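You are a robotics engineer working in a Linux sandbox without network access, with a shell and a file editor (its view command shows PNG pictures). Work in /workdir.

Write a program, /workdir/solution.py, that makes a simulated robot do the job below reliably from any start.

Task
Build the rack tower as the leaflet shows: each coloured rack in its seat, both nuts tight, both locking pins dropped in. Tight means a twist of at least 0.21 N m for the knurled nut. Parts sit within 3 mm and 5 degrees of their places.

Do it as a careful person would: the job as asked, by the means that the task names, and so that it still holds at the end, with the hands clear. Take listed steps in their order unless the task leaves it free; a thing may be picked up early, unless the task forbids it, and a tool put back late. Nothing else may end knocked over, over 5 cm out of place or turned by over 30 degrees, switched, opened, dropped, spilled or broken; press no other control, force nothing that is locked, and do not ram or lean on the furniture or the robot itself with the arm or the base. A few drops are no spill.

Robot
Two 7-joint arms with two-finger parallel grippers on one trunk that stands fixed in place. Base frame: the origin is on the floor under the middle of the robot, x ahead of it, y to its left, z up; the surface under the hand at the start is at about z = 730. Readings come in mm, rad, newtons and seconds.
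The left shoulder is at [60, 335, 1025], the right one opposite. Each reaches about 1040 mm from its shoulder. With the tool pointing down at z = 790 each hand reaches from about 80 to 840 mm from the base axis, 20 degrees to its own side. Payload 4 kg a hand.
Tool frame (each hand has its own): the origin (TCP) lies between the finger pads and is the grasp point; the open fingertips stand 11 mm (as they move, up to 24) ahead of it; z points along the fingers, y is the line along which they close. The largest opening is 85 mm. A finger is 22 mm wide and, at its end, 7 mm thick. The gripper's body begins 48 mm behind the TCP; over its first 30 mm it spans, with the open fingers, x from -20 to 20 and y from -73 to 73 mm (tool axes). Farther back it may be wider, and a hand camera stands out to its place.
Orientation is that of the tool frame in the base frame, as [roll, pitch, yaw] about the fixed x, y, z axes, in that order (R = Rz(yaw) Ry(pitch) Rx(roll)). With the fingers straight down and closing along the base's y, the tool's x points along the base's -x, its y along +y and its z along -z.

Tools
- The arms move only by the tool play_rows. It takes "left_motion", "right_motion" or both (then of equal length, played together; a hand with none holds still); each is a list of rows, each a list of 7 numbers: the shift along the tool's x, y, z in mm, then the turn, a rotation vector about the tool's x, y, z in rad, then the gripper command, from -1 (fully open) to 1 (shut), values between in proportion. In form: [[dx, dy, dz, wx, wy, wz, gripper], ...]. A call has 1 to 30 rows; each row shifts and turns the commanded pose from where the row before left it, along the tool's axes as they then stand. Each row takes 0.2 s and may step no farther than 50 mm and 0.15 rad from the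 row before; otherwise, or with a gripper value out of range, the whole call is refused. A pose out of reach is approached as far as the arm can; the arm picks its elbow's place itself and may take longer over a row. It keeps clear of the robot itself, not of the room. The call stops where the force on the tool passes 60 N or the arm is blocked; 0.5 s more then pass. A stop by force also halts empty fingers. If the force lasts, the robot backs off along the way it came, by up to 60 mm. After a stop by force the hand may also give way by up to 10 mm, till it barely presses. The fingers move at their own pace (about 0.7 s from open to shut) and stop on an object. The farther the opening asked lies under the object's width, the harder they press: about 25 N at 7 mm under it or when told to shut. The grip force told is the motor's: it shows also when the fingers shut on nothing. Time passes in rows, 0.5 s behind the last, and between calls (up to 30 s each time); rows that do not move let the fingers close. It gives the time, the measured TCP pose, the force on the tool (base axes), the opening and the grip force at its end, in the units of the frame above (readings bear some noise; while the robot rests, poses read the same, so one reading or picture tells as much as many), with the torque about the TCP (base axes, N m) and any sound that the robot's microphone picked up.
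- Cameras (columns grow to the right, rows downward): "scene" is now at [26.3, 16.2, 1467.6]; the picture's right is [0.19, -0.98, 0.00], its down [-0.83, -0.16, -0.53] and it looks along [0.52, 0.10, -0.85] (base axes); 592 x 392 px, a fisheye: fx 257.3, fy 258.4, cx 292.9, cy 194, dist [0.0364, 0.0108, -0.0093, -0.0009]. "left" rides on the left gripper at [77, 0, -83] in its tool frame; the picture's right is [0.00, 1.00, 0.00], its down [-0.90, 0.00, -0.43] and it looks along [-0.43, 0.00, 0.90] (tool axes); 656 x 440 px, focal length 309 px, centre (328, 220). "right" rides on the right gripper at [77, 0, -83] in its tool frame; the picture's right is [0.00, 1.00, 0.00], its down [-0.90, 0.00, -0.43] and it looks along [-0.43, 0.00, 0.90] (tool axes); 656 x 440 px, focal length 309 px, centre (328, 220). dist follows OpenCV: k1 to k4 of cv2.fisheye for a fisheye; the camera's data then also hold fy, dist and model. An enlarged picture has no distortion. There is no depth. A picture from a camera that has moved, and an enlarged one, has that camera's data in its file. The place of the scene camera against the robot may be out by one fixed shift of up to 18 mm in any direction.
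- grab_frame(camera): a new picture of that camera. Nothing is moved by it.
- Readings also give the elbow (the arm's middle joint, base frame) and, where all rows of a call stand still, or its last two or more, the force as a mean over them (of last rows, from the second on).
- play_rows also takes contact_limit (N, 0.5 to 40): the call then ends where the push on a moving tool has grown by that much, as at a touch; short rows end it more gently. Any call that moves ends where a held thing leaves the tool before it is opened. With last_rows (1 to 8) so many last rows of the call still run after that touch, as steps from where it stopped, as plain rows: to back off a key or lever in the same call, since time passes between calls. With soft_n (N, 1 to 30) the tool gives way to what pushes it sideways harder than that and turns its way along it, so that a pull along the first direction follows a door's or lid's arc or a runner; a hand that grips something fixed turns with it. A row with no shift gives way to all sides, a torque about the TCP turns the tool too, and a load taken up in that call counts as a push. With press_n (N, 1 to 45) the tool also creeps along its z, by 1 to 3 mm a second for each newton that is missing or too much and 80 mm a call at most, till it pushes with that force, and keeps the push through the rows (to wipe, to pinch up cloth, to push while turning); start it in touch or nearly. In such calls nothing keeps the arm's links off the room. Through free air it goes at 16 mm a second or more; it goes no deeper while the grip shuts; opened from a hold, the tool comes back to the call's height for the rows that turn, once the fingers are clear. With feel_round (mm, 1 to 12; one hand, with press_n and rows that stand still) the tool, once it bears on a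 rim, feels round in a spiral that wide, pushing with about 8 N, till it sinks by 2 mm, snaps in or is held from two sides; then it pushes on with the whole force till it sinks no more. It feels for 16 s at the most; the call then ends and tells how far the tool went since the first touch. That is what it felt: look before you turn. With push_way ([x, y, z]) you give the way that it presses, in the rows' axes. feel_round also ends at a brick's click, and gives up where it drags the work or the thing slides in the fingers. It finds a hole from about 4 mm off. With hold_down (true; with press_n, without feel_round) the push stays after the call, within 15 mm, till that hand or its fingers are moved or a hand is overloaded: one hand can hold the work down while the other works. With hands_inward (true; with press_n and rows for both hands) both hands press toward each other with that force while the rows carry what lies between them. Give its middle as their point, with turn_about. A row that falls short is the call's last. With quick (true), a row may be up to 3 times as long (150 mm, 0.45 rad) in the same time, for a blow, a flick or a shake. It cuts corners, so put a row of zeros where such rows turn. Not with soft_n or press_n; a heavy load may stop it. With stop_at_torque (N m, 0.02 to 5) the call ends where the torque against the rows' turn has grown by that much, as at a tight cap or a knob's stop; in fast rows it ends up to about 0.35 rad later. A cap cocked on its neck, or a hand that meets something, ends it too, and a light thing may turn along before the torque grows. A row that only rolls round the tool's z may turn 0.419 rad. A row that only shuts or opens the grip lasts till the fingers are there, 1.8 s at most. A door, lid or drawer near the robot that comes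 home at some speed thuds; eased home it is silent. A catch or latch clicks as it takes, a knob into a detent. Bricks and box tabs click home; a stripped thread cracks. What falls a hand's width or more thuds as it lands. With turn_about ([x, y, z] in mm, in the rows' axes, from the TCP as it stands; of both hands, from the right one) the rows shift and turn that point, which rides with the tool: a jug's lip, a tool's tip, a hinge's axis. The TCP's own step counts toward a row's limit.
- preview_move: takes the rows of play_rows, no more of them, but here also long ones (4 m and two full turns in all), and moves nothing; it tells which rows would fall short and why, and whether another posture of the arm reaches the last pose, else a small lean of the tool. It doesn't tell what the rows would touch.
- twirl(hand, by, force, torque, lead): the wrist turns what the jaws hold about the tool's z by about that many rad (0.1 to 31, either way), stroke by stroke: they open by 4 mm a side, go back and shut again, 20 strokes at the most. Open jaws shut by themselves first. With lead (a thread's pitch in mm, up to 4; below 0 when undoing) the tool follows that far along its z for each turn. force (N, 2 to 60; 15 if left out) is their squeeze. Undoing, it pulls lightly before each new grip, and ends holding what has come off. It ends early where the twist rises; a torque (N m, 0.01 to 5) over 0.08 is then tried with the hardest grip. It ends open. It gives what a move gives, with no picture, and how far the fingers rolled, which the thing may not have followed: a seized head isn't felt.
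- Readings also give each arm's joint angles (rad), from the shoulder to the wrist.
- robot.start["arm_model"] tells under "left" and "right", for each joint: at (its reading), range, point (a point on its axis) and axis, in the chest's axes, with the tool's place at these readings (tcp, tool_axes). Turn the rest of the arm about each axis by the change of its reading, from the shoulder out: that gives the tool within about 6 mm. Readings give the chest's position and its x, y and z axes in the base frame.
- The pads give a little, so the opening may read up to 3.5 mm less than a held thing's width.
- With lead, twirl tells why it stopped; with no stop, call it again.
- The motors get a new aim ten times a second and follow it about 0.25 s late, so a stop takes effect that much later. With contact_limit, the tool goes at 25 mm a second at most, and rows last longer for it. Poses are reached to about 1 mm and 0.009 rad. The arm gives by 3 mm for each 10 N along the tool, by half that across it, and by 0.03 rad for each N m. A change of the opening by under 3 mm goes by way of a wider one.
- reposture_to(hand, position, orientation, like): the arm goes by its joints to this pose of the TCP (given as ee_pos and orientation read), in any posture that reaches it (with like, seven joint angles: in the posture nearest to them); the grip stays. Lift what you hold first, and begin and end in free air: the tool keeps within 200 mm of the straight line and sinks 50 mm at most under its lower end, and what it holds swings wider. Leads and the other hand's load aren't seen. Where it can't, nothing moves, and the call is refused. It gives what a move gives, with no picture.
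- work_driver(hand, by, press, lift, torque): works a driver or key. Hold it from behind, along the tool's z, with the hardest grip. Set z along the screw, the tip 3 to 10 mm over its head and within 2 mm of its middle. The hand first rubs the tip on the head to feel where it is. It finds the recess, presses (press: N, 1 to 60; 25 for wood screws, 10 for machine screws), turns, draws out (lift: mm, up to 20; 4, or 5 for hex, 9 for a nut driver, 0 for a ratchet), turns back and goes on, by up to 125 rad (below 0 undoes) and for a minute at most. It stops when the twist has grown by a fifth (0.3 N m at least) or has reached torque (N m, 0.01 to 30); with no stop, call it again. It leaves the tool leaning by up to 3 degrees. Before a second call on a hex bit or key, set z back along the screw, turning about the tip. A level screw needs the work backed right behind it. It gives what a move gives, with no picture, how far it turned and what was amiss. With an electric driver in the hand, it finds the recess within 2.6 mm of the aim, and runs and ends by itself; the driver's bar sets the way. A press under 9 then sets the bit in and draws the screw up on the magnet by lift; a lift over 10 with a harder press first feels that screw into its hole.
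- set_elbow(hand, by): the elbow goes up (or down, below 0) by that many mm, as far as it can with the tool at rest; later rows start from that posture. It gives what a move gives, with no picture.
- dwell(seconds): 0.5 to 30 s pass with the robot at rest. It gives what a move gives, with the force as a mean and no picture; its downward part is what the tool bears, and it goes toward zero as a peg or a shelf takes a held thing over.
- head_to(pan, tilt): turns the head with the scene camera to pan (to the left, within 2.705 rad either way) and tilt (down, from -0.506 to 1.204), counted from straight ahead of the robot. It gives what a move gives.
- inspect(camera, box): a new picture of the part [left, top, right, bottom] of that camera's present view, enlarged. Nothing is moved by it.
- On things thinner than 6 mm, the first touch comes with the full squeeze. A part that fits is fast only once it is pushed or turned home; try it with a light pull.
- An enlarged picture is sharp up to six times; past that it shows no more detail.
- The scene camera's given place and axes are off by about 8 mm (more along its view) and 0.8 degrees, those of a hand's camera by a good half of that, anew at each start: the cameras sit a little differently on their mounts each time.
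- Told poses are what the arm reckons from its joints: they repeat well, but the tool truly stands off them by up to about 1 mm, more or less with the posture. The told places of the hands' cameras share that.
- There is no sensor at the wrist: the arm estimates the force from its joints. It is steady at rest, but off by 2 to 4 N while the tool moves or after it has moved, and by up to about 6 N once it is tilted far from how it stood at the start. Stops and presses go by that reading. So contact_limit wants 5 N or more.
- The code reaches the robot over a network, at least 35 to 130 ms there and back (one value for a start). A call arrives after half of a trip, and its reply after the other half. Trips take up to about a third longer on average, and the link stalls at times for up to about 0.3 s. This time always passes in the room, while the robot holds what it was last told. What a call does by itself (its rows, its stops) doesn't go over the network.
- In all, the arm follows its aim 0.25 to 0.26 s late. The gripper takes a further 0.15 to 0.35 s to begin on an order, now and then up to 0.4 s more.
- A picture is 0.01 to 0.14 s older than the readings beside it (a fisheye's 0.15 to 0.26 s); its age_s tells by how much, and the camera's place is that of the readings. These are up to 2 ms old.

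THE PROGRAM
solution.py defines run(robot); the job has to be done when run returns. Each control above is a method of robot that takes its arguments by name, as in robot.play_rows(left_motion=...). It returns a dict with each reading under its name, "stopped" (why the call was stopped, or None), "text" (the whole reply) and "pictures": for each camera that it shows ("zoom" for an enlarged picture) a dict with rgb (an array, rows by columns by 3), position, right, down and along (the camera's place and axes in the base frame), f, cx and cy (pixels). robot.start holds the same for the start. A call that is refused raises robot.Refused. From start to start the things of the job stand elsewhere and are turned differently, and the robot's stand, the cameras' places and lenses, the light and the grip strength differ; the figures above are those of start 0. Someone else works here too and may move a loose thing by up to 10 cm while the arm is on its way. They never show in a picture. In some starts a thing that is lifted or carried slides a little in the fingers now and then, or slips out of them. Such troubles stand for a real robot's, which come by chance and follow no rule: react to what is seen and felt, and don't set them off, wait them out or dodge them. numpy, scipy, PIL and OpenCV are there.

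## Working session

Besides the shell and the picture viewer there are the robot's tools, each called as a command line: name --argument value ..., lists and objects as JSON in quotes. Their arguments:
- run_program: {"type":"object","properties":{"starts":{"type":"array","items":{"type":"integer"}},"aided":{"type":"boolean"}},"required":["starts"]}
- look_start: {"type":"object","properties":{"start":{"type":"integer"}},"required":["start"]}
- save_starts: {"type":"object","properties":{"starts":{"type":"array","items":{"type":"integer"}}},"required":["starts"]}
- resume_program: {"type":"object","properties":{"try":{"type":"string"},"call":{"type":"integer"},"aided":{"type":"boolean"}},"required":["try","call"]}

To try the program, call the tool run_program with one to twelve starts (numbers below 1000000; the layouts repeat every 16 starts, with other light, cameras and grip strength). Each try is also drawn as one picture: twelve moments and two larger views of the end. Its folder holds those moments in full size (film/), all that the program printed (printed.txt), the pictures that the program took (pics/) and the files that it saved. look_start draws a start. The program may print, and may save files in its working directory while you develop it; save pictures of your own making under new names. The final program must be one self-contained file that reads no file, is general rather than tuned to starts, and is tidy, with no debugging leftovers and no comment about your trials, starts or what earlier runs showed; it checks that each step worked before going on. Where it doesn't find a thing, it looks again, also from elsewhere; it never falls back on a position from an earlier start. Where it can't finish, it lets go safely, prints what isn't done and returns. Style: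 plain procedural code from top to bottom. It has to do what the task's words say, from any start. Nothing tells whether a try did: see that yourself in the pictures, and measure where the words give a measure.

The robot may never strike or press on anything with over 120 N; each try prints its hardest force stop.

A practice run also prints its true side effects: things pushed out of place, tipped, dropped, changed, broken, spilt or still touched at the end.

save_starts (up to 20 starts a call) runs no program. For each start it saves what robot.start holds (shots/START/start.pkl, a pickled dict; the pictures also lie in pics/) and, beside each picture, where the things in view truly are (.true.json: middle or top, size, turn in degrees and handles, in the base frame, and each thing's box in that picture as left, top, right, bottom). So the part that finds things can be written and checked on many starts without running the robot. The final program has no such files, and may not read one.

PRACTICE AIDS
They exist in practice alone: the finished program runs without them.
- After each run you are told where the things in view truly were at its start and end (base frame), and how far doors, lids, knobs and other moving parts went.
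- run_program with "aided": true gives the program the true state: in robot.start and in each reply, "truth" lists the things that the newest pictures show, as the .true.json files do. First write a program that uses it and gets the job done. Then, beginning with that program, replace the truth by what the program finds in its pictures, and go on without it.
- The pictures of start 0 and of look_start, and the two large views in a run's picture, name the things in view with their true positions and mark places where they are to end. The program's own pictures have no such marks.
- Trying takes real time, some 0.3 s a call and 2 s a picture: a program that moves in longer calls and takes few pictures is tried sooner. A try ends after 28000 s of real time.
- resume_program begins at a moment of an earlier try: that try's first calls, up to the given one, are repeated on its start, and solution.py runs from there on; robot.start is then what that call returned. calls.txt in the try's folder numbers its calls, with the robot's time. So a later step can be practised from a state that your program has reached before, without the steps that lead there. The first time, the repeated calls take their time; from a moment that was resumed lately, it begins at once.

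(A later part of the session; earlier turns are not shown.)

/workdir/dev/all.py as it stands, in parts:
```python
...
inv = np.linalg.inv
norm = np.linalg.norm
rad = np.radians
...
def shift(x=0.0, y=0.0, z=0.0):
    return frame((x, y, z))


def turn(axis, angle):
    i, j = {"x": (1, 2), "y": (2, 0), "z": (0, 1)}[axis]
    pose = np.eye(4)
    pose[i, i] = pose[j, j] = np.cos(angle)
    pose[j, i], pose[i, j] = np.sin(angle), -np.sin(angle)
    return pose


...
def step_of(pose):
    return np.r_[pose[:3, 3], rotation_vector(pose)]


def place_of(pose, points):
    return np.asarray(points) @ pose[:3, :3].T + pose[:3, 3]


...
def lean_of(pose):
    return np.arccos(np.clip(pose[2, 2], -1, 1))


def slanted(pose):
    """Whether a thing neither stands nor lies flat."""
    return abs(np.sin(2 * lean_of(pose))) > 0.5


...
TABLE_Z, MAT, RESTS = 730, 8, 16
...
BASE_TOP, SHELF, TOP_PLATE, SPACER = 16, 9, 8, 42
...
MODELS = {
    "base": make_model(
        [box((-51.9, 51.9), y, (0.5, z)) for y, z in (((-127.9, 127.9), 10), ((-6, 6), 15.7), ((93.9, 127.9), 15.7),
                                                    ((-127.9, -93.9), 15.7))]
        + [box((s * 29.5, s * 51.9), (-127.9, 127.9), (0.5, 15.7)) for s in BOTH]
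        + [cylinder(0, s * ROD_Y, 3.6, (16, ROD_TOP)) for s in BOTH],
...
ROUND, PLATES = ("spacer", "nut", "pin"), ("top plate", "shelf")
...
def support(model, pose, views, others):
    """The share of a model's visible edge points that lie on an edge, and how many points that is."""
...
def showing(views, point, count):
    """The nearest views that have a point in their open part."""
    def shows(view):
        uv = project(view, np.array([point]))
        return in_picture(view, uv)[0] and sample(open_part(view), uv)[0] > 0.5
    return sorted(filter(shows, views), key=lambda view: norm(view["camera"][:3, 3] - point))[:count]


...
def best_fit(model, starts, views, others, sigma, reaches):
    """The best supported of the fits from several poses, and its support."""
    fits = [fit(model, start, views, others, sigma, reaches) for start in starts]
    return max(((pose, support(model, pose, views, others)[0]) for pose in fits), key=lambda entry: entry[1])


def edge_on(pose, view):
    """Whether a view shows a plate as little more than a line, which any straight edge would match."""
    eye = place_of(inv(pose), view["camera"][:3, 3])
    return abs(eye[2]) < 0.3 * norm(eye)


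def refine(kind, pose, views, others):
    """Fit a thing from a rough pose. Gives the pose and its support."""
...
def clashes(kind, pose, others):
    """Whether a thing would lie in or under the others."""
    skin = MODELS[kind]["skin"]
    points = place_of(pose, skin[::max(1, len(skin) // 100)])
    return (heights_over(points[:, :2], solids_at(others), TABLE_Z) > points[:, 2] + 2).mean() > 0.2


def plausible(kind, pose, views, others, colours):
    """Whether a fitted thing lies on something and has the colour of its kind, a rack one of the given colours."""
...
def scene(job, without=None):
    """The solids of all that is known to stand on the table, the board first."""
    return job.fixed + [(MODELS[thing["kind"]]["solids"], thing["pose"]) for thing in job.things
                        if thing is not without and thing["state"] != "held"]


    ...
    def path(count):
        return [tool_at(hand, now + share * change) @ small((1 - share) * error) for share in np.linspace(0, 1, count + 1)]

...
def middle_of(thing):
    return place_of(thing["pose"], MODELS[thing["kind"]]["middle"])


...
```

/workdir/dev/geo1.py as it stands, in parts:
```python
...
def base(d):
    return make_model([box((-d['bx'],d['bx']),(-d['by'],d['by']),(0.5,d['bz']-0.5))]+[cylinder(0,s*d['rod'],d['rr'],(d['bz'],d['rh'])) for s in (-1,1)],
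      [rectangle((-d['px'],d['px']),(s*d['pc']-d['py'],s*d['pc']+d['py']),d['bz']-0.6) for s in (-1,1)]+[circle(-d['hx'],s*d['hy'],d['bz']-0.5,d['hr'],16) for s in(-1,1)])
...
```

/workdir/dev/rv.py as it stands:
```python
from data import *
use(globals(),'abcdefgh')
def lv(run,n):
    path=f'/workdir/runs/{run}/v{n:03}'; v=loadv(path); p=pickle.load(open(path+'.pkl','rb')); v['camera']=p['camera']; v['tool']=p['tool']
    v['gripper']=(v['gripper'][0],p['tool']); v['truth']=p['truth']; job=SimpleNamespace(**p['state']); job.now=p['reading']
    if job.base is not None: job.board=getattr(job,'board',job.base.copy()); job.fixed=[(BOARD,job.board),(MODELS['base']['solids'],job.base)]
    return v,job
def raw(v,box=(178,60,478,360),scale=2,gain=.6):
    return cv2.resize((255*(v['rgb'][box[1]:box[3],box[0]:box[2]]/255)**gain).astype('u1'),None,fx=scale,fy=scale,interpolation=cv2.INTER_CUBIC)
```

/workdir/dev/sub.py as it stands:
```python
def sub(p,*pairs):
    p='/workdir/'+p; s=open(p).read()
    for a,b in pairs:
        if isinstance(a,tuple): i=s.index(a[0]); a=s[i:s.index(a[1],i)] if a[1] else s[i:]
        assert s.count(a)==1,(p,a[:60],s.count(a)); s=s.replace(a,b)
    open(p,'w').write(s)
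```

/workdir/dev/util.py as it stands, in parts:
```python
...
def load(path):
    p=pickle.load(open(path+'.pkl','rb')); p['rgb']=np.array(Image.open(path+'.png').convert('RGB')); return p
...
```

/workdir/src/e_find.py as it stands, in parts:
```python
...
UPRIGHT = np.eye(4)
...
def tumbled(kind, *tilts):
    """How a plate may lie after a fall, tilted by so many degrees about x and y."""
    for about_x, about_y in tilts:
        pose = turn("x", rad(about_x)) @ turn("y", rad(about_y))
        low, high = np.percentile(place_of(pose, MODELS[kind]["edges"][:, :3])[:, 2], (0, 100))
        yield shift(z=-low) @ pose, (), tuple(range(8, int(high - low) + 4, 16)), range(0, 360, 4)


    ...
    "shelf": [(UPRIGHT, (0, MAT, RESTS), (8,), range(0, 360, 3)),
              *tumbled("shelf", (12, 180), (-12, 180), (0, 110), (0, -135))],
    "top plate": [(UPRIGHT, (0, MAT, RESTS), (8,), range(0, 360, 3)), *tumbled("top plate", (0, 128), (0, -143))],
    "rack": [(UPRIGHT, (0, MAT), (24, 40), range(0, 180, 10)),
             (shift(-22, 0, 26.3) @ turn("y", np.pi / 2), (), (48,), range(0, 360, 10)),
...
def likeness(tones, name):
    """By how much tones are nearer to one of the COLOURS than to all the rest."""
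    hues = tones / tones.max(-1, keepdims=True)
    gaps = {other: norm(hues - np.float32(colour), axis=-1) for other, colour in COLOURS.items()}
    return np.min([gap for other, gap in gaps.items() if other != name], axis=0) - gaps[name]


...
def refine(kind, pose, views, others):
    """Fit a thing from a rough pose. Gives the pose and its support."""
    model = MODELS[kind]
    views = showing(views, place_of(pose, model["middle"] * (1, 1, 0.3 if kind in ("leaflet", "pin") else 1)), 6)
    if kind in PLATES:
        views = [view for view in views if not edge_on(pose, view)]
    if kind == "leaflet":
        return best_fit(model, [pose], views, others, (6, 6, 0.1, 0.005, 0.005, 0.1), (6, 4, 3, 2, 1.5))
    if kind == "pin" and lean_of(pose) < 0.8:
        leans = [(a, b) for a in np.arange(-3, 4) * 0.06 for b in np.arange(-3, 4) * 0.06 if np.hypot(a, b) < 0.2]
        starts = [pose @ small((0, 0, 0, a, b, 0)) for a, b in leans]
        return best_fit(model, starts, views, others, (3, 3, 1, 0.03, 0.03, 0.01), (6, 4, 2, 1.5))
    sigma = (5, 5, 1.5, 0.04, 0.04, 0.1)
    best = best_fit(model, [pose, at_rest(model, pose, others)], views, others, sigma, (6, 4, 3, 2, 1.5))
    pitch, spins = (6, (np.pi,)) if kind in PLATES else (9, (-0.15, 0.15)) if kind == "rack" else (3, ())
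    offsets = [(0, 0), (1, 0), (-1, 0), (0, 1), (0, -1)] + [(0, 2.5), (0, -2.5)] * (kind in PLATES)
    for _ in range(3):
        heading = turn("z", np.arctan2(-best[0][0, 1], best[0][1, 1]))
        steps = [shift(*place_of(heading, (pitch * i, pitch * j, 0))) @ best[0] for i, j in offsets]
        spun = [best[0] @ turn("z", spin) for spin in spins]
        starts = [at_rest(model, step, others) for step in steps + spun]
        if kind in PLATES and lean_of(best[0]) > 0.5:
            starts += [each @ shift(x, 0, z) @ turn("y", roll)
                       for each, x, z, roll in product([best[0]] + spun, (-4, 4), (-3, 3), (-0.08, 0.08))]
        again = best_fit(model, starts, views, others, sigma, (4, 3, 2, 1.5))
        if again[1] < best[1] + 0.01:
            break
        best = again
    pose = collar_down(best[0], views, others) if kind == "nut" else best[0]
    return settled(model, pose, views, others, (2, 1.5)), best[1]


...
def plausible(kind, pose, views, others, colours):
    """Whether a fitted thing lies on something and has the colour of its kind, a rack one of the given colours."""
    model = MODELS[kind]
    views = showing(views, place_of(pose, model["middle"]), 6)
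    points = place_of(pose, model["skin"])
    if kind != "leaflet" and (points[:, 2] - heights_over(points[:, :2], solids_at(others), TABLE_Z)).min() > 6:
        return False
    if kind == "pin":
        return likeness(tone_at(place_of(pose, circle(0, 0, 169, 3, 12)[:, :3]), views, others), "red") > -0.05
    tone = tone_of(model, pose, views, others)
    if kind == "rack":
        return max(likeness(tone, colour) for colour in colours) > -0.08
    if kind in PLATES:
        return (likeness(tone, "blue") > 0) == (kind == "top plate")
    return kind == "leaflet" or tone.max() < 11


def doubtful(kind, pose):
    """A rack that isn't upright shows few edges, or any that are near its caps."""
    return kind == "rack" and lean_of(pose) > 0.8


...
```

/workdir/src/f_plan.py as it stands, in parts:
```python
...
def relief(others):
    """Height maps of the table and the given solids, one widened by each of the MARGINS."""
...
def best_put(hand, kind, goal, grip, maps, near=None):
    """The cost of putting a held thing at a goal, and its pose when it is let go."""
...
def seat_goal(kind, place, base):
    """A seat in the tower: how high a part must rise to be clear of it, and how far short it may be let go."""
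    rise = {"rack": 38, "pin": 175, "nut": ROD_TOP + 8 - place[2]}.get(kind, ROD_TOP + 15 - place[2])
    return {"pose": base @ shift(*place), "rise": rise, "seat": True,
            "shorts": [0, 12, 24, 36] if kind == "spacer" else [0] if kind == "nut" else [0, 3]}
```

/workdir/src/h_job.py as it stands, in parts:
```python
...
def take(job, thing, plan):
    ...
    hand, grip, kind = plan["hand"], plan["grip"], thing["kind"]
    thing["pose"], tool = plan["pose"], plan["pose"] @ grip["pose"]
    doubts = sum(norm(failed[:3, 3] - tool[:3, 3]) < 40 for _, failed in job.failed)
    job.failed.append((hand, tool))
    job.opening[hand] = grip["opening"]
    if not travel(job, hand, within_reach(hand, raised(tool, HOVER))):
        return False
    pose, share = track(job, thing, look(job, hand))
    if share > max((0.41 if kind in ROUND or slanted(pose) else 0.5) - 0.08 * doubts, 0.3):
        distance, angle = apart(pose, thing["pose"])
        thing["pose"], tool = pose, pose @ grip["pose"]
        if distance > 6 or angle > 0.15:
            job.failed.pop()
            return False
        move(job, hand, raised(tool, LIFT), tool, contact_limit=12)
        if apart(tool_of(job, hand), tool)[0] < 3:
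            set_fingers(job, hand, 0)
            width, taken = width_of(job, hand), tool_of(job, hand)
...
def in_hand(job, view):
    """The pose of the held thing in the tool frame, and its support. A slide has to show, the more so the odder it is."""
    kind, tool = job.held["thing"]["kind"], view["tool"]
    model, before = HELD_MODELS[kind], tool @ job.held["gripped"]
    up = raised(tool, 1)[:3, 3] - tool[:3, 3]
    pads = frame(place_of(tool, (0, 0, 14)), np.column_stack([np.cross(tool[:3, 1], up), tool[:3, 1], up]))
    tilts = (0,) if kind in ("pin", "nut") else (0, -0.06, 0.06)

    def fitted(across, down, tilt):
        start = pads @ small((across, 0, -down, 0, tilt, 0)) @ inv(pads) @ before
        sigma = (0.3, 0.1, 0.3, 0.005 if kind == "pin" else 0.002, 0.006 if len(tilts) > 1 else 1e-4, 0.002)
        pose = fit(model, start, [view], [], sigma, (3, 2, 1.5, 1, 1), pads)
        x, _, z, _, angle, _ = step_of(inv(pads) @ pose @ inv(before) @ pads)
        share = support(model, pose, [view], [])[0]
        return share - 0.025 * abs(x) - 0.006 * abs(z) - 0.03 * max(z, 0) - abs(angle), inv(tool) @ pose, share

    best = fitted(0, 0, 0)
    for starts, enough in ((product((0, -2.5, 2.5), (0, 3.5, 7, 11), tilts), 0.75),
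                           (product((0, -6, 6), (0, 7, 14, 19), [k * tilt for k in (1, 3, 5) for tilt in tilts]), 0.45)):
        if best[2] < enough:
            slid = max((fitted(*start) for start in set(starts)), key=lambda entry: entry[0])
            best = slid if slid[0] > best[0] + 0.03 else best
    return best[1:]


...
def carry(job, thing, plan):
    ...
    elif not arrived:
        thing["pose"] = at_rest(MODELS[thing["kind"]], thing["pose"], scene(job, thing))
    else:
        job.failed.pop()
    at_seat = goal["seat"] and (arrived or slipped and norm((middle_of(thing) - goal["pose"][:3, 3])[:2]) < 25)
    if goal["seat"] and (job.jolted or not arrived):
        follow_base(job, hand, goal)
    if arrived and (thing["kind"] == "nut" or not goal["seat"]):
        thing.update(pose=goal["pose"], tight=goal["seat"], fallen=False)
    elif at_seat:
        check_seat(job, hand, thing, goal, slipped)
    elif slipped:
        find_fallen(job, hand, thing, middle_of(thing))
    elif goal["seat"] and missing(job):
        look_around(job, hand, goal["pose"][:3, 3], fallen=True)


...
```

View /workdir/view/a.png

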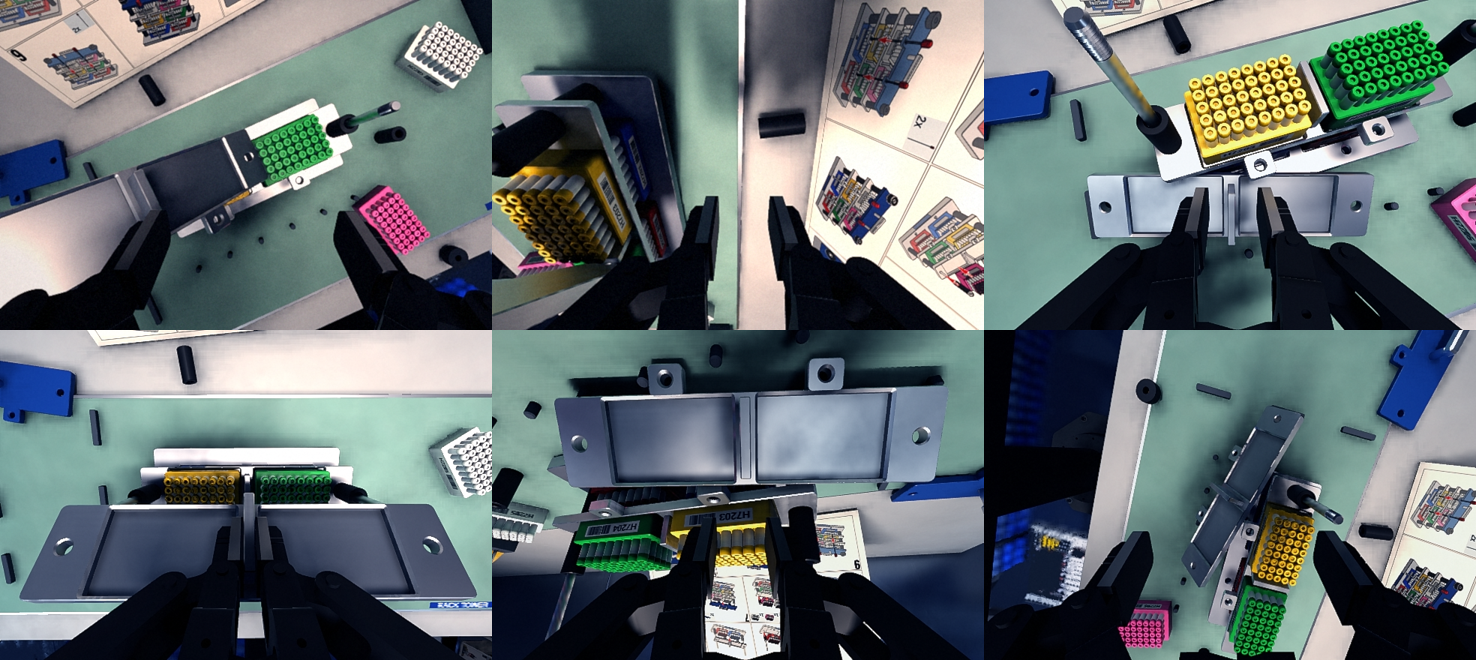

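```bash
cd /workdir; grep -H "STOCK" runs/0{1,2}*/log.txt | grep -E "shelf\[|top plate\[" | grep -v " v20 \| v2[0-9] 2" | cut -c1-200 | sed -E 's/ +/ /g' | head -60; cat dev/data.py; ls /tmp/job_* 2>/dev/null
```

```text
runs/014_start1/log.txt:970 STOCK v113 4 views 17s {} top plate[608. 232. 764.]/3/0.81 true[-0. -0. 0.] tilt 3
runs/015_start27/log.txt:667 STOCK v77 4 views 12s {} top plate[738. 366. 761.]/16/0.82 
runs/015_start30/log.txt:322 STOCK v42 4 views 16s {} shelf[586. 470. 763.]/0/0.71 
runs/015_start30/log.txt:1878 STOCK v187 4 views 13s {} shelf[504. 470. 759.]/2/0.75 
runs/015_start30/log.txt:2111 STOCK v213 4 views 24s {} shelf[603. 183. 909.]/8/0.42 
runs/015_start30/log.txt:2225 STOCK v230 12 views 52s {'pin': 1} shelf[603. 183. 908.]/7/0.65 
runs/017_start105/log.txt:507 STOCK v66 4 views 49s {} pink rack[525. 127. 759.]/162/0.76 true[ 2. -1. 1.] tilt 0 shelf[601. 266. 781.]/12/0.42 true[ 7. -4. -19.] tilt 165
runs/017_start105/log.txt:1239 STOCK v155 12 views 28s {} shelf[419. 35. 751.]/2/0.41 true[243. 95. 62.] tilt 0
runs/018_start105/log.txt:454 STOCK v8 4 views 169s {} pink rack[523. 126. 759.]/0/0.94 true[1. 0. 1.] tilt 0 shelf[604. 229. 772.]/121/0.81 true[ 0. -1. 2.] tilt 121
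runs/019_start105/log.txt:490 STOCK v5 4 views 144s {} shelf[703. 156. 808.]/7/0.76 true[-0. -0. 0.] tilt 7 spacer[861. 31. 770.]/89/0.55 true[-70. 81. -11.] tilt 7
runs/021_start117/log.txt:359 STOCK v47 4 views 80s {} shelf[585. 320. 763.]/4/0.78 true[ 1. -1. 1.] tilt 4
runs/021_start117/log.txt:698 STOCK v86 4 views 60s {} shelf[542. 329. 765.]/5/0.78 true[ 0. -0. 0.] tilt 5
runs/021_start119/log.txt:535 STOCK v70 4 views 73s {} shelf[790. 113. 757.]/132/0.85 true[-75. 73. -2.] tilt 180
runs/021_start119/log.txt:600 STOCK v75 4 views 131s {} shelf[715. 186. 755.]/180/0.84 true[ 0. -0. -0.] tilt 180
runs/021_start119/log.txt:937 STOCK v107 4 views 197s {} shelf[796. 83. 753.]/132/0.73 true[-185. -4. 60.] tilt 0
runs/021_start119/log.txt:985 STOCK v112 4 views 40s {} shelf[757. 137. 771.]/91/0.86 true[-146. -58. 43.] tilt 0
runs/021_start119/log.txt:1046 STOCK v117 4 views 222s {} shelf[719. 174. 751.]/148/0.63 true[-108. -95. 63.] tilt 0
runs/021_start119/log.txt:1157 STOCK v133 12 views 14s {} shelf[549. 163. 772.]/25/0.80 true[-0. -0. -1.] tilt 27
runs/021_start119/log.txt:1364 STOCK v158 12 views 236s {} shelf[693. 71. 749.]/171/0.59 true[-81. 10. 64.] tilt 0
runs/021_start119/log.txt:1481 STOCK v174 12 views 257s {} shelf[664. 72. 770.]/85/0.77 true[-52. 9. 43.] tilt 0
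runs/021_start124/log.txt:1146 STOCK v144 4 views 41s {} shelf[547. 253. 763.]/0/0.74 true[ 1. 1. -0.] tilt 0
runs/021_start124/log.txt:1590 STOCK v197 4 views 33s {} top plate[655. 225. 763.]/3/0.85 true[1. 0. 1.] tilt 3
runs/021_start127/log.txt:732 STOCK v98 4 views 279s {} shelf[663. 209. 760.]/9/0.73 true[ 1. -0. 2.] tilt 13
runs/021_start127/log.txt:1116 STOCK v145 4 views 213s {} shelf[427. 236. 751.]/149/0.69 true[16. -3. 4.] tilt 180
runs/021_start127/log.txt:1169 STOCK v150 4 views 206s {} shelf[444. 233. 758.]/174/0.74 true[-1. -0. -3.] tilt 180
runs/021_start127/log.txt:1690 STOCK v215 4 views 28s {} top plate[642. 466. 765.]/0/0.89 true[-0. -1. 1.] tilt 0
import sys,time; sys.path.insert(0,'/workdir/dev')
from tools import *
def run_of(s): return f'/workdir/runs/00{7+(s>7)}_start{s}'
def views_of(s): return [loadv(f[:-4]) for f in sorted(glob.glob(run_of(s)+'/[cs]_*.pkl'))]
def truth_of(s):
    B,truth=pickle.load(open(run_of(s)+'/truth.pkl','rb')); out=[]
    for t in truth:
        if not any(o['name']==t['name'] and np.linalg.norm(np.subtract(o['centre'],t['centre']))<6 for o in out): out.append(t)
    return B,out
def calibrated(s):
    views=views_of(s); d=pickle.load(open(f'/workdir/dev/cal/{s}.pkl','rb'))
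    for v,c in zip(views,d['cams']): v['camera']=c
    return views,d['base'],d['mounts']
KIND={'tower shelf':'shelf','tower top plate':'top plate','tower spacer':'spacer','locking pin':'pin'}
def true_pose(t,others):
    g=sys.modules['tools'].G; kind=KIND.get(t['name'],'rack'); M=g['MODELS'][kind]; R=g['turn']('z',np.radians(t['yaw']+90))
    if kind=='spacer' and t['tilt']>45: R=g['turn']('z',np.radians(t['yaw']))@g['turn']('y',np.pi/2)
    P=g['shift'](*t['centre'])@R@g['shift'](*-M['middle'])
    if kind in('rack','shelf','top plate') and t['tilt']>0:
        for _ in range(3):
            P=g['at_rest'](M,P,others[:1]); P=g['shift'](*(t['centre']-g['place_of'](P,M['middle']))[:2])@P
    return kind,P
/tmp/job_014_start5_101.pkl
/tmp/job_014_start5_113.pkl
/tmp/job_014_start5_97.pkl
/tmp/job_017_start105_131.pkl
/tmp/job_017_start105_143.pkl
/tmp/job_017_start105_62.pkl
/tmp/job_017_start105_66.pkl
/tmp/job_017_start105_71.pkl
```

```bash
cd /workdir; cp -r src /tmp/src_ctx8; cat > dev/t_cross.py <<'E'
from rv import *
import re
def parts(M):
    e=M['edges']; x,y=np.abs(e[:,0]),np.abs(e[:,1])
    return {'cross':dict(M,edges=e[np.abs(e[:,4])<0.7]),'ends':dict(M,edges=e[(np.abs(e[:,4])<0.7)&(y>90)])}
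def show(tag,job,views,th):
    M=MODELS[th['kind']]; vs=showing(views,middle_of(th),6); vs=[v for v in vs if not edge_on(th['pose'],v)]; o=scene(job,th)
    print(tag,th['kind'],middle_of(th).round(),round(np.degrees(lean_of(th['pose']))),len(vs),'all %.2f/%d'%support(M,th['pose'],vs,o),*['%s %.2f/%d'%(k,*support(m,th['pose'],vs,o)) for k,m in parts(M).items()],end=' ')
for f in sorted(glob.glob('/workdir/runs/0[12]*/log.txt')):
    run=f.split('/')[-2]
    if run[:3]<'014': continue
    for l in open(f):
        m=re.search(r'STOCK v(\d+) (\d+) views.*?(shelf|top plate)\[ *([\d.]+) +([-\d.]+) +([\d.]+)\](\S*) *(true.*?tilt \d+)?',l)
        if m and int(m[2])<20:
            n,k=int(m[1]),int(m[2])
            try: job=lv(run,n+1)[1]
            except Exception: continue
            p=np.array([float(m[i]) for i in (4,5,6)]); th=[t for t in job.things if t['kind']==m[3] and norm(middle_of(t)-p)<5]
            if not th: print(run,n,'gone'); continue
            show(f'{run}:{n}',job,[lv(run,i)[0] for i in range(n-k+1,n+1)],th[0]); print(re.sub(' +',' ',m[8] or ''))
for f in sorted(glob.glob('/tmp/job_*')):
    job=pickle.load(open(f,'rb')); run,n=f[9:-4].rsplit('_',1); n=int(n); k=12 if n in(113,131,143) else 4
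    th=[t for t in job.things if t['kind'] in PLATES and t['fallen'] and t['state']=='loose']
    if th: show(f[9:],job,[lv(run,i)[0] for i in range(n-k+1,n+1)],th[-1]); print('(true)')
E
python3 dev/t_cross.py
```

```text
014_start1:113 top plate [608. 232. 764.] 3 4 all 0.82/1005 cross 0.79/244 ends 0.84/116 true[-0. -0. 0.] tilt 3
015_start27:77 top plate [738. 366. 761.] 16 4 all 0.82/1139 cross 0.78/292 ends 0.82/161 
015_start30:42 shelf [586. 470. 763.] 0 4 all 0.71/1794 cross 0.77/757 ends 0.81/384 
015_start30:187 shelf [504. 470. 759.] 2 4 all 0.75/1763 cross 0.77/763 ends 0.82/367 
015_start30:213 shelf [603. 183. 909.] 8 4 all 0.43/1579 cross 0.35/682 ends 0.38/317 
017_start105:66 shelf [601. 266. 781.] 12 4 all 0.42/1637 cross 0.17/730 ends 0.19/407 true[ 7. -4. -19.] tilt 165
017_start105:155 shelf [419.  35. 751.] 2 2 all 0.41/872 cross 0.06/349 ends 0.05/186 true[243. 95. 62.] tilt 0
018_start105:8 shelf [604. 229. 772.] 121 1 all 0.82/135 cross 0.61/33 ends 0.54/16 true[ 0. -1. 2.] tilt 121
019_start105:5 shelf [703. 156. 808.] 7 4 all 0.76/1601 cross 0.74/691 ends 0.69/271 true[-0. -0. 0.] tilt 7
021_start117:47 shelf [585. 320. 763.] 4 4 all 0.77/1568 cross 0.75/691 ends 0.67/369 true[ 1. -1. 1.] tilt 4
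021_start117:86 shelf [542. 329. 765.] 5 4 all 0.78/1661 cross 0.81/689 ends 0.83/347 true[ 0. -0. 0.] tilt 5
021_start119:70 shelf [790. 113. 757.] 132 1 all 0.11/203 cross 0.03/59 ends 0.01/42 true[-75. 73. -2.] tilt 180
021_start119:75 shelf [715. 186. 755.] 180 4 all 0.82/624 cross 0.77/176 ends 0.83/113 true[ 0. -0. -0.] tilt 180
021_start119:107 shelf [796.  83. 753.] 132 1 all 0.05/150 cross 0.04/29 ends 0.06/14 true[-185. -4. 60.] tilt 0
021_start119:112 shelf [757. 137. 771.] 91 0 all 0.00/0 cross 0.00/0 ends 0.00/0 true[-146. -58. 43.] tilt 0
021_start119 117 gone
021_start119:133 shelf [549. 163. 772.] 25 4 all 0.80/1062 cross 0.79/486 ends 0.81/187 true[-0. -0. -1.] tilt 27
021_start119 158 gone
021_start124:144 shelf [547. 253. 763.] 0 4 all 0.73/1726 cross 0.88/698 ends 0.90/327 true[ 1. 1. -0.] tilt 0
021_start124:197 top plate [655. 225. 763.] 3 4 all 0.84/1214 cross 0.87/314 ends 0.93/182 true[1. 0. 1.] tilt 3
021_start127:98 shelf [663. 209. 760.] 9 4 all 0.73/1640 cross 0.71/705 ends 0.72/347 true[ 1. -0. 2.] tilt 13
021_start127:145 shelf [427. 236. 751.] 149 2 all 0.12/285 cross 0.10/55 ends 0.02/21 true[16. -3. 4.] tilt 180
021_start127:150 shelf [444. 233. 758.] 174 4 all 0.74/730 cross 0.60/184 ends 0.55/112 true[-1. -0. -3.] tilt 180
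021_start127:215 top plate [642. 466. 765.] 0 4 all 0.87/1180 cross 0.87/310 ends 0.89/178 true[-0. -1. 1.] tilt 0
014_start5_101.pkl top plate [755. 141. 750.] 135 3 all 0.77/616 cross 0.60/108 ends 0.57/70 (true)
014_start5_113.pkl top plate [755. 141. 751.] 135 4 all 0.62/716 cross 0.64/164 ends 0.64/108 (true)
014_start5_97.pkl top plate [755. 142. 751.] 134 3 all 0.61/529 cross 0.56/107 ends 0.58/70 (true)
017_start105_131.pkl shelf [588. 260. 775.] 128 1 all 0.87/198 cross 0.75/55 ends 0.70/28 (true)
017_start105_143.pkl shelf [588. 259. 773.] 128 3 all 0.81/465 cross 0.73/131 ends 0.74/73 (true)
017_start105_62.pkl shelf [608. 262. 761.] 165 4 all 0.80/599 cross 0.74/172 ends 0.80/113 (true)
017_start105_66.pkl shelf [608. 262. 759.] 166 4 all 0.67/788 cross 0.63/236 ends 0.73/168 (true)
017_start105_71.pkl shelf [608. 262. 762.] 165 4 all 0.74/764 cross 0.74/197 ends 0.77/126 (true)
```

```bash
cd /workdir; cat dev/sub.py; cat > /tmp/e1.py <<'E'
import sys; sys.path.insert(0,'/workdir/dev')
from sub import sub
sub('src/e_find.py',
('''    if kind in PLATES:
        return (likeness(tone, "blue") > 0) == (kind == "top plate")
''','''    if kind in PLATES:
        crosswise = dict(model, edges=model["edges"][np.abs(model["edges"][:, 4]) < 0.7])
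        share = support(crosswise, pose, [view for view in views if not edge_on(pose, view)], others)[0]
        return share > 0.35 and (likeness(tone, "blue") > 0) == (kind == "top plate")
'''),
('''    """Whether a fitted thing lies on something and has the colour of its kind, a rack one of the given colours."""
''','''    """Whether a fitted thing lies on something and has the colour of its kind, a rack one of the given colours.

    The long sides of a plate would match any straight edge, so its cross edges have to show as well.
    """
'''),
('''*tumbled("shelf", (12, 180), (-12, 180), (0, 110), (0, -135))]''','''*tumbled("shelf", (12, 180), (-12, 180), (0, 110), (0, -135), (0, 50), (0, -50))]'''),
('''    "top plate": [(UPRIGHT, (0, MAT, RESTS), (8,), range(0, 360, 3)), *tumbled("top plate", (0, 128), (0, -143))],''',
'''    "top plate": [(UPRIGHT, (0, MAT, RESTS), (8,), range(0, 360, 3)),
                  *tumbled("top plate", (0, 128), (0, -143), (0, 50), (0, -50))],'''))
sub('src/h_job.py',
('''    if share > max((0.41 if kind in ROUND or slanted(pose) else 0.5) - 0.08 * doubts, 0.3):
''','''    enough = 0.33 if doubtful(kind, pose) else 0.41 if kind in ROUND or slanted(pose) else 0.5
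    if share > max(enough - 0.08 * doubts, 0.3):
'''),
('''tight=goal["seat"], fallen=False)''','''tight=goal["seat"], fallen=doubtful(thing["kind"], goal["pose"]))'''),
('''        return share - 0.025 * abs(x) - 0.006 * abs(z) - 0.03 * max(z, 0) - abs(angle), inv(tool) @ pose, share
''','''        oddness = 0.025 * abs(x) + 0.006 * abs(z) + 0.03 * max(z, 0) + min(abs(angle), 0.3)
        return share - oddness, inv(tool) @ pose, share
'''),
('''    for starts, enough in ((product((0, -2.5, 2.5), (0, 3.5, 7, 11), tilts), 0.75),
                           (product((0, -6, 6), (0, 7, 14, 19), [k * tilt for k in (1, 3, 5) for tilt in tilts]), 0.45)):
        if best[2] < enough:
            slid = max((fitted(*start) for start in set(starts)), key=lambda entry: entry[0])
''','''    for enough, acrosses, downs, factors in ((0.75, (0, -2.5, 2.5), (0, 3.5, 7, 11), (1,)),
                                             (0.45, (0, -6, 6), (0, 7, 14, 19), (1, 3, 5)),
                                             (0.3, (0, -4, 4), (0, 5), range(6, 17))):
        if best[2] < enough:
            starts = product(acrosses, downs, {factor * tilt for factor in factors for tilt in tilts})
            slid = max((fitted(*start) for start in starts), key=lambda entry: entry[0])
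'''))
E
python3 /tmp/e1.py; cat > dev/t_ih.py <<'E'
from rv import *
for n in (135,136,137,138):
    v,job=lv('021_start119',n); t=time.time(); p,s=in_hand(job,v); h=job.held
    goal=seat_goal('shelf',(0,0,109),job.base)
    print(n,step_of(p@inv(h['gripped'])).round(2),round(s,2),round(time.time()-t,1),[t['tilt'] for t in v['truth'] if 'shelf' in t['name']],np.degrees(lean_of(v['tool']@p)).round(),best_put(h['hand'],'shelf',goal,dict(h['grip'],pose=inv(p)),relief(scene(job)))[0])
E
python3 dev/t_ih.py; (python3 dev/t_tp.py 021_start119:107:4:622,80:shelf > /tmp/o1 2>&1 &  python3 dev/t_tp.py 021_start119:146:4:563,158:shelf > /tmp/o2 2>&1; wait); cat /tmp/o1 /tmp/o2; ls dev
```

```text
def sub(p,*pairs):
    p='/workdir/'+p; s=open(p).read()
    for a,b in pairs:
        if isinstance(a,tuple): i=s.index(a[0]); a=s[i:s.index(a[1],i)] if a[1] else s[i:]
        assert s.count(a)==1,(p,a[:60],s.count(a)); s=s.replace(a,b)
    open(p,'w').write(s)
135 [ 9.16 -0.03  3.97  0.   -0.72  0.  ] 0.66 5.6 [43, 0] 41.0 0.8013800180012023
136 [ 8.81 -0.02  3.54  0.   -0.66  0.  ] 0.68 5.5 [40, 0] 37.0 0.7126700681172131
137 [ 8.34  0.02  3.26 -0.   -0.66 -0.  ] 0.7 5.5 [41, 0] 38.0 0.7227801642489086
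138 [ 7.81 -0.02  2.96  0.   -0.6  -0.  ] 0.68 5.6 [37, 0] 34.0 0.6119077727716501
021_start119:107:4:622,80:shelf {'shelf': 1} 284s []
021_start119:146:4:563,158:shelf {} 268s ['shelf[559. 162. 762.]/131/0.69']
  shelf [559. 162. 762.] 131.0 takings 0.1s []
   no plan 0.35002923011779785
E_006_start0.pkl
E_006_start9.pkl
all.py
an.sh
cal
collect.py
data.py
debug.py
fix1.py
geo1.py
geo2.py
geo3.py
hv.py
inj1.py
inj2.py
inj3.py
inj4.py
leaf1.py
lg.sh
lib0.py
lib1.py
lib2.py
mk.py
mkstate.py
mont.py
par.sh
rv.py
sub.py
t1.py
t2.py
t_14.py
t_base.py
t_cal.py
t_cal2.py
t_cal3.py
t_cal4.py
t_cand.py
t_cmp.py
t_col.py
t_cross.py
t_dim.py
t_dim2.py
t_dim3.py
t_f2.py
t_fail.py
t_find.py
t_fing.py
t_h.py
t_ho.py
t_hr.py
t_hr2.py
t_ih.py
t_ih2.py
t_ih3.py
t_ih4.py
t_ih5.py
t_leaf.py
t_lp.py
t_lp2.py
t_m2.py
t_mb.py
t_miss.py
t_ov.py
t_p2.py
t_ph.py
t_ph2.py
t_pin.py
t_plan.py
t_show.py
t_sl.py
t_slide.py
t_sp.py
t_touch.py
t_tp.py
t_ts.py
t_v.py
t_why.py
t_why2.py
t_z.py
tools.py
util.py
```

```bash
cd /workdir; python3 - <<'E'
import pickle
from PIL import Image
ns=[101,105,106,107,143,145,146,108]
im=Image.new('RGB',(1600,536))
for i,n in enumerate(ns):
    im.paste(Image.open(f'runs/021_start119/v{n:03}.png').convert('RGB').resize((400,268)),(400*(i%4),268*(i//4)))
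    print(n,[(t['centre'],t['tilt'],t['yaw']) for t in pickle.load(open(f'runs/021_start119/v{n:03}.pkl','rb'))['truth'] if 'shelf' in t['name']])
im.save('view/a.png')
E
```

```text
101 [([621.0, 156.0, 916.0], 38, -89.0), ([611.0, 79.0, 813.0], 0, -90.0)]
105 [([621.0, 156.0, 916.0], 38, -89.0), ([611.0, 79.0, 813.0], 0, -90.0)]
106 [([621.0, 156.0, 916.0], 38, -89.0), ([611.0, 79.0, 813.0], 0, -90.0)]
107 [([621.0, 156.0, 916.0], 38, -89.0), ([611.0, 79.0, 813.0], 0, -90.0)]
143 [([540.0, 167.0, 779.0], 50, -104.0), ([612.0, 81.0, 813.0], 0, -90.0)]
145 [([540.0, 167.0, 779.0], 50, -104.0), ([612.0, 81.0, 813.0], 0, -90.0)]
146 [([540.0, 167.0, 779.0], 50, -104.0), ([612.0, 81.0, 813.0], 0, -90.0)]
108 [([631.0, 157.0, 916.0], 38, -94.0), ([611.0, 79.0, 814.0], 0, -90.0)]
```

View /workdir/view/a.png

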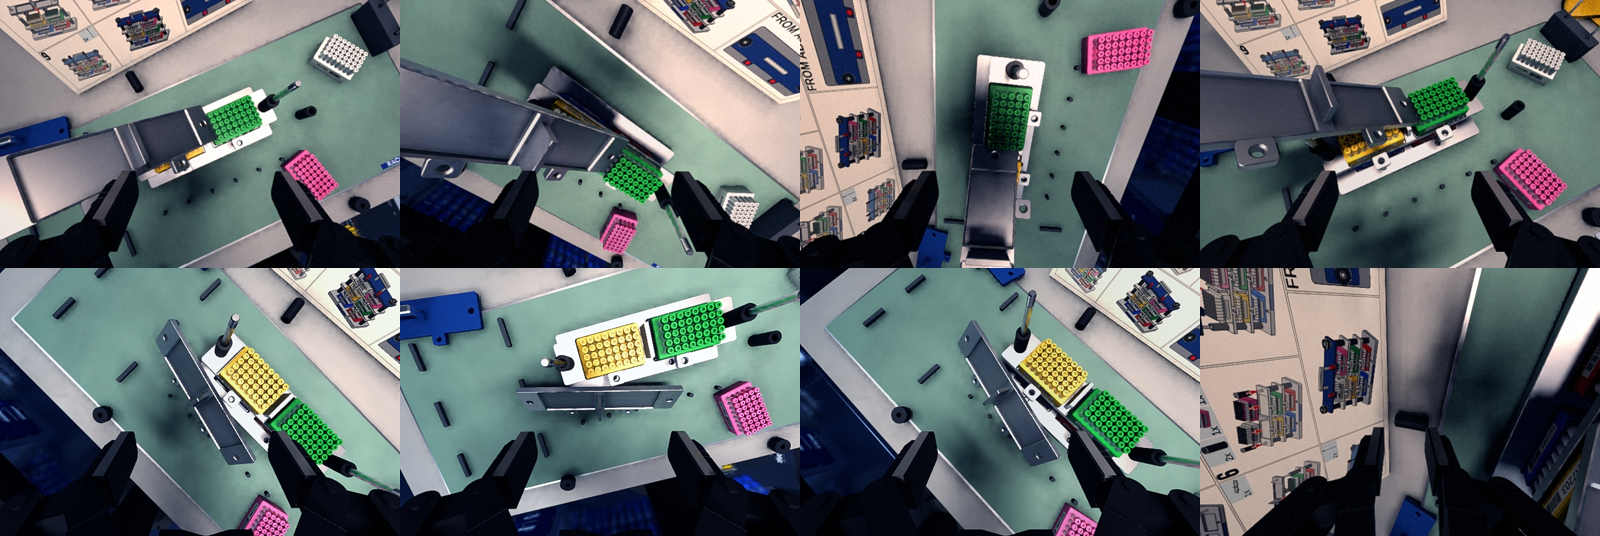

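```bash
cd /workdir; cat > /tmp/e2.py <<'E'
import sys; sys.path.insert(0,'/workdir/dev')
from sub import sub
sub('src/e_find.py',
(''', (0, -135), (0, 50), (0, -50))]''',''', (0, -135))]'''),
('''    "top plate": [(UPRIGHT, (0, MAT, RESTS), (8,), range(0, 360, 3)),
                  *tumbled("top plate", (0, 128), (0, -143), (0, 50), (0, -50))],''','''    "top plate": [(UPRIGHT, (0, MAT, RESTS), (8,), range(0, 360, 3)), *tumbled("top plate", (0, 128), (0, -143))],'''),
('''            starts += [each @ shift(x, 0, z) @ turn("y", roll)
                       for each, x, z, roll in product([best[0]] + spun, (-4, 4), (-3, 3), (-0.08, 0.08))]
''','''            sides = [best[0]] + spun + [best[0] @ shift(z=SHELF) @ turn(axis, np.pi) for axis in "xy"]
            starts += [each @ shift(x, 0, z) @ turn("y", roll)
                       for each, x, z, roll in product(sides, (-4, 4), (-3, 3), (-0.08, 0.08))]
'''))
E
python3 /tmp/e2.py; (python3 dev/t_tp.py 021_start119:146:4:563,158:shelf > /tmp/o2 2>&1 & python3 dev/t_why2.py 2>&1 | tail -3; grep -n "nut\|FREE\|STOCK" runs/021_start124/log.txt | tail -22 | cut -c1-200; cat dev/t_why2.py;  wait); cat /tmp/o2
```

```text
    v,job=lv(sys.argv[1],int(sys.argv[2])); name=sys.argv[3]
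             ~~~~~~~~^^^
IndexError: list index out of range
269:1379 STOCK v171 4 views 2s {} spacer[423. -62. 748.]/90/0.84 true[-0.  0.  0.] tilt 90
302:1508 STOCK v186 4 views 1s {} pink rack[ 484. -193.  759.]/0/0.68 true[ 1. -0.  1.] tilt 0
323:1590 STOCK v197 4 views 33s {} top plate[655. 225. 763.]/3/0.85 true[1. 0. 1.] tilt 3
336:1675 == step 16 call 1059 ('nut', 'nut', (0, 112, 168))
337:1675 take nut [ 544. -214.  738.] right cost 0.2 lean [-0.  0.  0.] seat
338:1686  v206 track nut [ 544. -214.  738.] [-0.3  0.   0.  -0.   0.  -0. ] sup 0.55 
341:1697   DROPPED nut [570.  92. 973.] w 0.0
347:1754 STOCK v219 4 views 4s {'nut': 1}
348:1783 STOCK v223 4 views 5s {} nut[637.  -4. 750.]/167/0.77 
350:1783 take nut [ 441. -259.  738.] right cost 0.2 lean [-0.  0.  0.] seat
351:1797  v224 track nut [ 441. -259.  738.] [-0.2 -0.2  0.   0.   0.   0. ] sup 0.50 
360:1832 == step 17 call 1158 ('nut', 'nut', (0, -112, 168))
361:1832 FREE UP nut False
362:1850 STOCK v229 4 views 1s {} nut[637.  -5. 747.]/180/0.65 
363:1903 STOCK v241 12 views 0s {}
364:1903 FREE UP nut False
365:1925 STOCK v245 4 views 2s {} nut[637.  -4. 747.]/180/0.65 
367:1979 STOCK v257 12 views 0s {}
368:1979 FREE UP nut False
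369:1999 STOCK v261 4 views 2s {} nut[637.  -4. 747.]/180/0.64 
370:2049 STOCK v273 12 views 0s {}
371:2049 FREE UP nut False
from rv import *
v,job=lv(sys.argv[1],int(sys.argv[2])); name=sys.argv[3]
th=[t for t in loose(job) if t['name']==name and t['fallen']][-1]; print(th['pose'].round(2))
maps=relief(scene(job,th)); kind=th['kind']; out=[]
for g in GRIPS[kind]:
  for S in SYMMETRIES[kind]:
    tool=th['pose']@S@g['pose']; lean=np.degrees(np.arccos(-tool[2,2]))
    if lean>75 or abs(tool[2,1])>.72: continue
    f,b=gripper_skin(g['opening'],g['width']); ab=raised(tool,LIFT); cl=[round(float(clearance([t],q,m)[0])) for t in (tool,ab) for q,m in ((f,maps[0]),(b,maps[1]))]
    out.append((min(cl),f"c{g['cost']:.1f} w{g['width']} lean {lean:.0f} {tool[:3,2].round(1)} cam {tool[:3,0].round(1)} at {tool[:3,3].round()} {[np.round(max(postures(h,[tool,ab])[1]),1).tolist() for h in HANDS]} {cl}"))
for _,l in sorted(out,key=lambda e:-e[0])[:12]: print(l)
021_start119:146:4:563,158:shelf {} 339s ['shelf[559. 162. 762.]/131/0.69']
  shelf [559. 162. 762.] 131.0 takings 0.1s []
   no plan 0.30115413665771484
```

```bash
cd /workdir; python3 dev/t_why2.py 021_start124 230 nut; python3 -c "
import sys; sys.path.insert(0,'dev')
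from rv import *
v,job=lv('021_start124',230); print(job.base.round(2))
V=[lv('021_start119',i) for i in range(143,147)]; job=V[-1][1]; views=[v for v,_ in V]; M=MODELS['shelf']; o=scene(job)
res=[]
for yaw in (-14,166):
  for t in (50,-50):
    R=turn('z',rad(yaw))@turn('y',rad(t)); P=shift(540,167,779)@R@shift(*-M['middle'])
    p,s=best_fit(M,[P],views,o,(5,5,5,.04,.04,.1),(6,4,3,2,1.5)); print(yaw,t,round(s,2),place_of(p,M['middle']).round(),np.degrees(lean_of(p)).round(),[edge_on(p,v) for v in views],[np.round(support(M,p,[v],o),2) for v in views])
    res.append((s,p))
p=max(res,key=lambda e:e[0])[1]; print(p.round(2)); print('refined',refine('shelf',p,views,o)[1], clashes('shelf',p,o), plausible('shelf',p,views,o,[]))
for ax in 'xy':
    q=p@shift(z=9)@turn(ax,np.pi); r,s=refine('shelf',q,views,o); print(ax,s,place_of(r,M['middle']).round(),np.degrees(lean_of(r)).round(),[edge_on(q,v) for v in views])
"
```

```text
[[  1.    -0.    -0.   569.65]
 [  0.     1.    -0.   -19.45]
 [  0.     0.     1.   738.  ]
 [  0.     0.     0.     1.  ]]
-14 50 0.15 [542. 166. 773.] 47.0 [np.False_, np.False_, np.False_, np.False_] [array([  0.12, 398.  ]), array([  0.11, 381.  ]), array([  0.23, 396.  ]), array([  0.12, 379.  ])]
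-14 -50 0.68 [539. 167. 779.] 50.0 [np.False_, np.False_, np.False_, np.False_] [array([  0.62, 428.  ]), array([  0.65, 409.  ]), array([  0.69, 425.  ]), array([  0.7, 409. ])]
166 50 0.28 [543. 166. 784.] 53.0 [np.False_, np.False_, np.False_, np.False_] [array([  0.22, 422.  ]), array([  0.22, 405.  ]), array([  0.42, 416.  ]), array([  0.24, 402.  ])]
166 -50 0.17 [535. 168. 781.] 53.0 [np.False_, np.False_, np.False_, np.False_] [array([  0.17, 427.  ]), array([  0.15, 406.  ]), array([  0.22, 401.  ]), array([  0.14, 408.  ])]
[[  0.62   0.24  -0.75 557.58]
 [ -0.15   0.97   0.19 162.43]
 [  0.77  -0.     0.64 774.44]
 [  0.     0.     0.     1.  ]]
refined 0.6954631264958595 False True
x 0.6983185697770071 [559. 162. 762.] 131.0 [np.False_, np.False_, np.False_, np.False_]
y 0.6980276778473682 [559. 162. 762.] 131.0 [np.False_, np.False_, np.False_, np.False_]Traceback (most recent call last):
  File "/workdir/dev/t_why2.py", line 3, in <module>
    th=[t for t in loose(job) if t['name']==name and t['fallen']][-1]; print(th['pose'].round(2))
       ~~~~~~~~~~~~~~~~~~~~~~~~~~~~~~~~~~~~~~~~~~~~~~~~~~~~~~~~~~^^^^
IndexError: list index out of range
```

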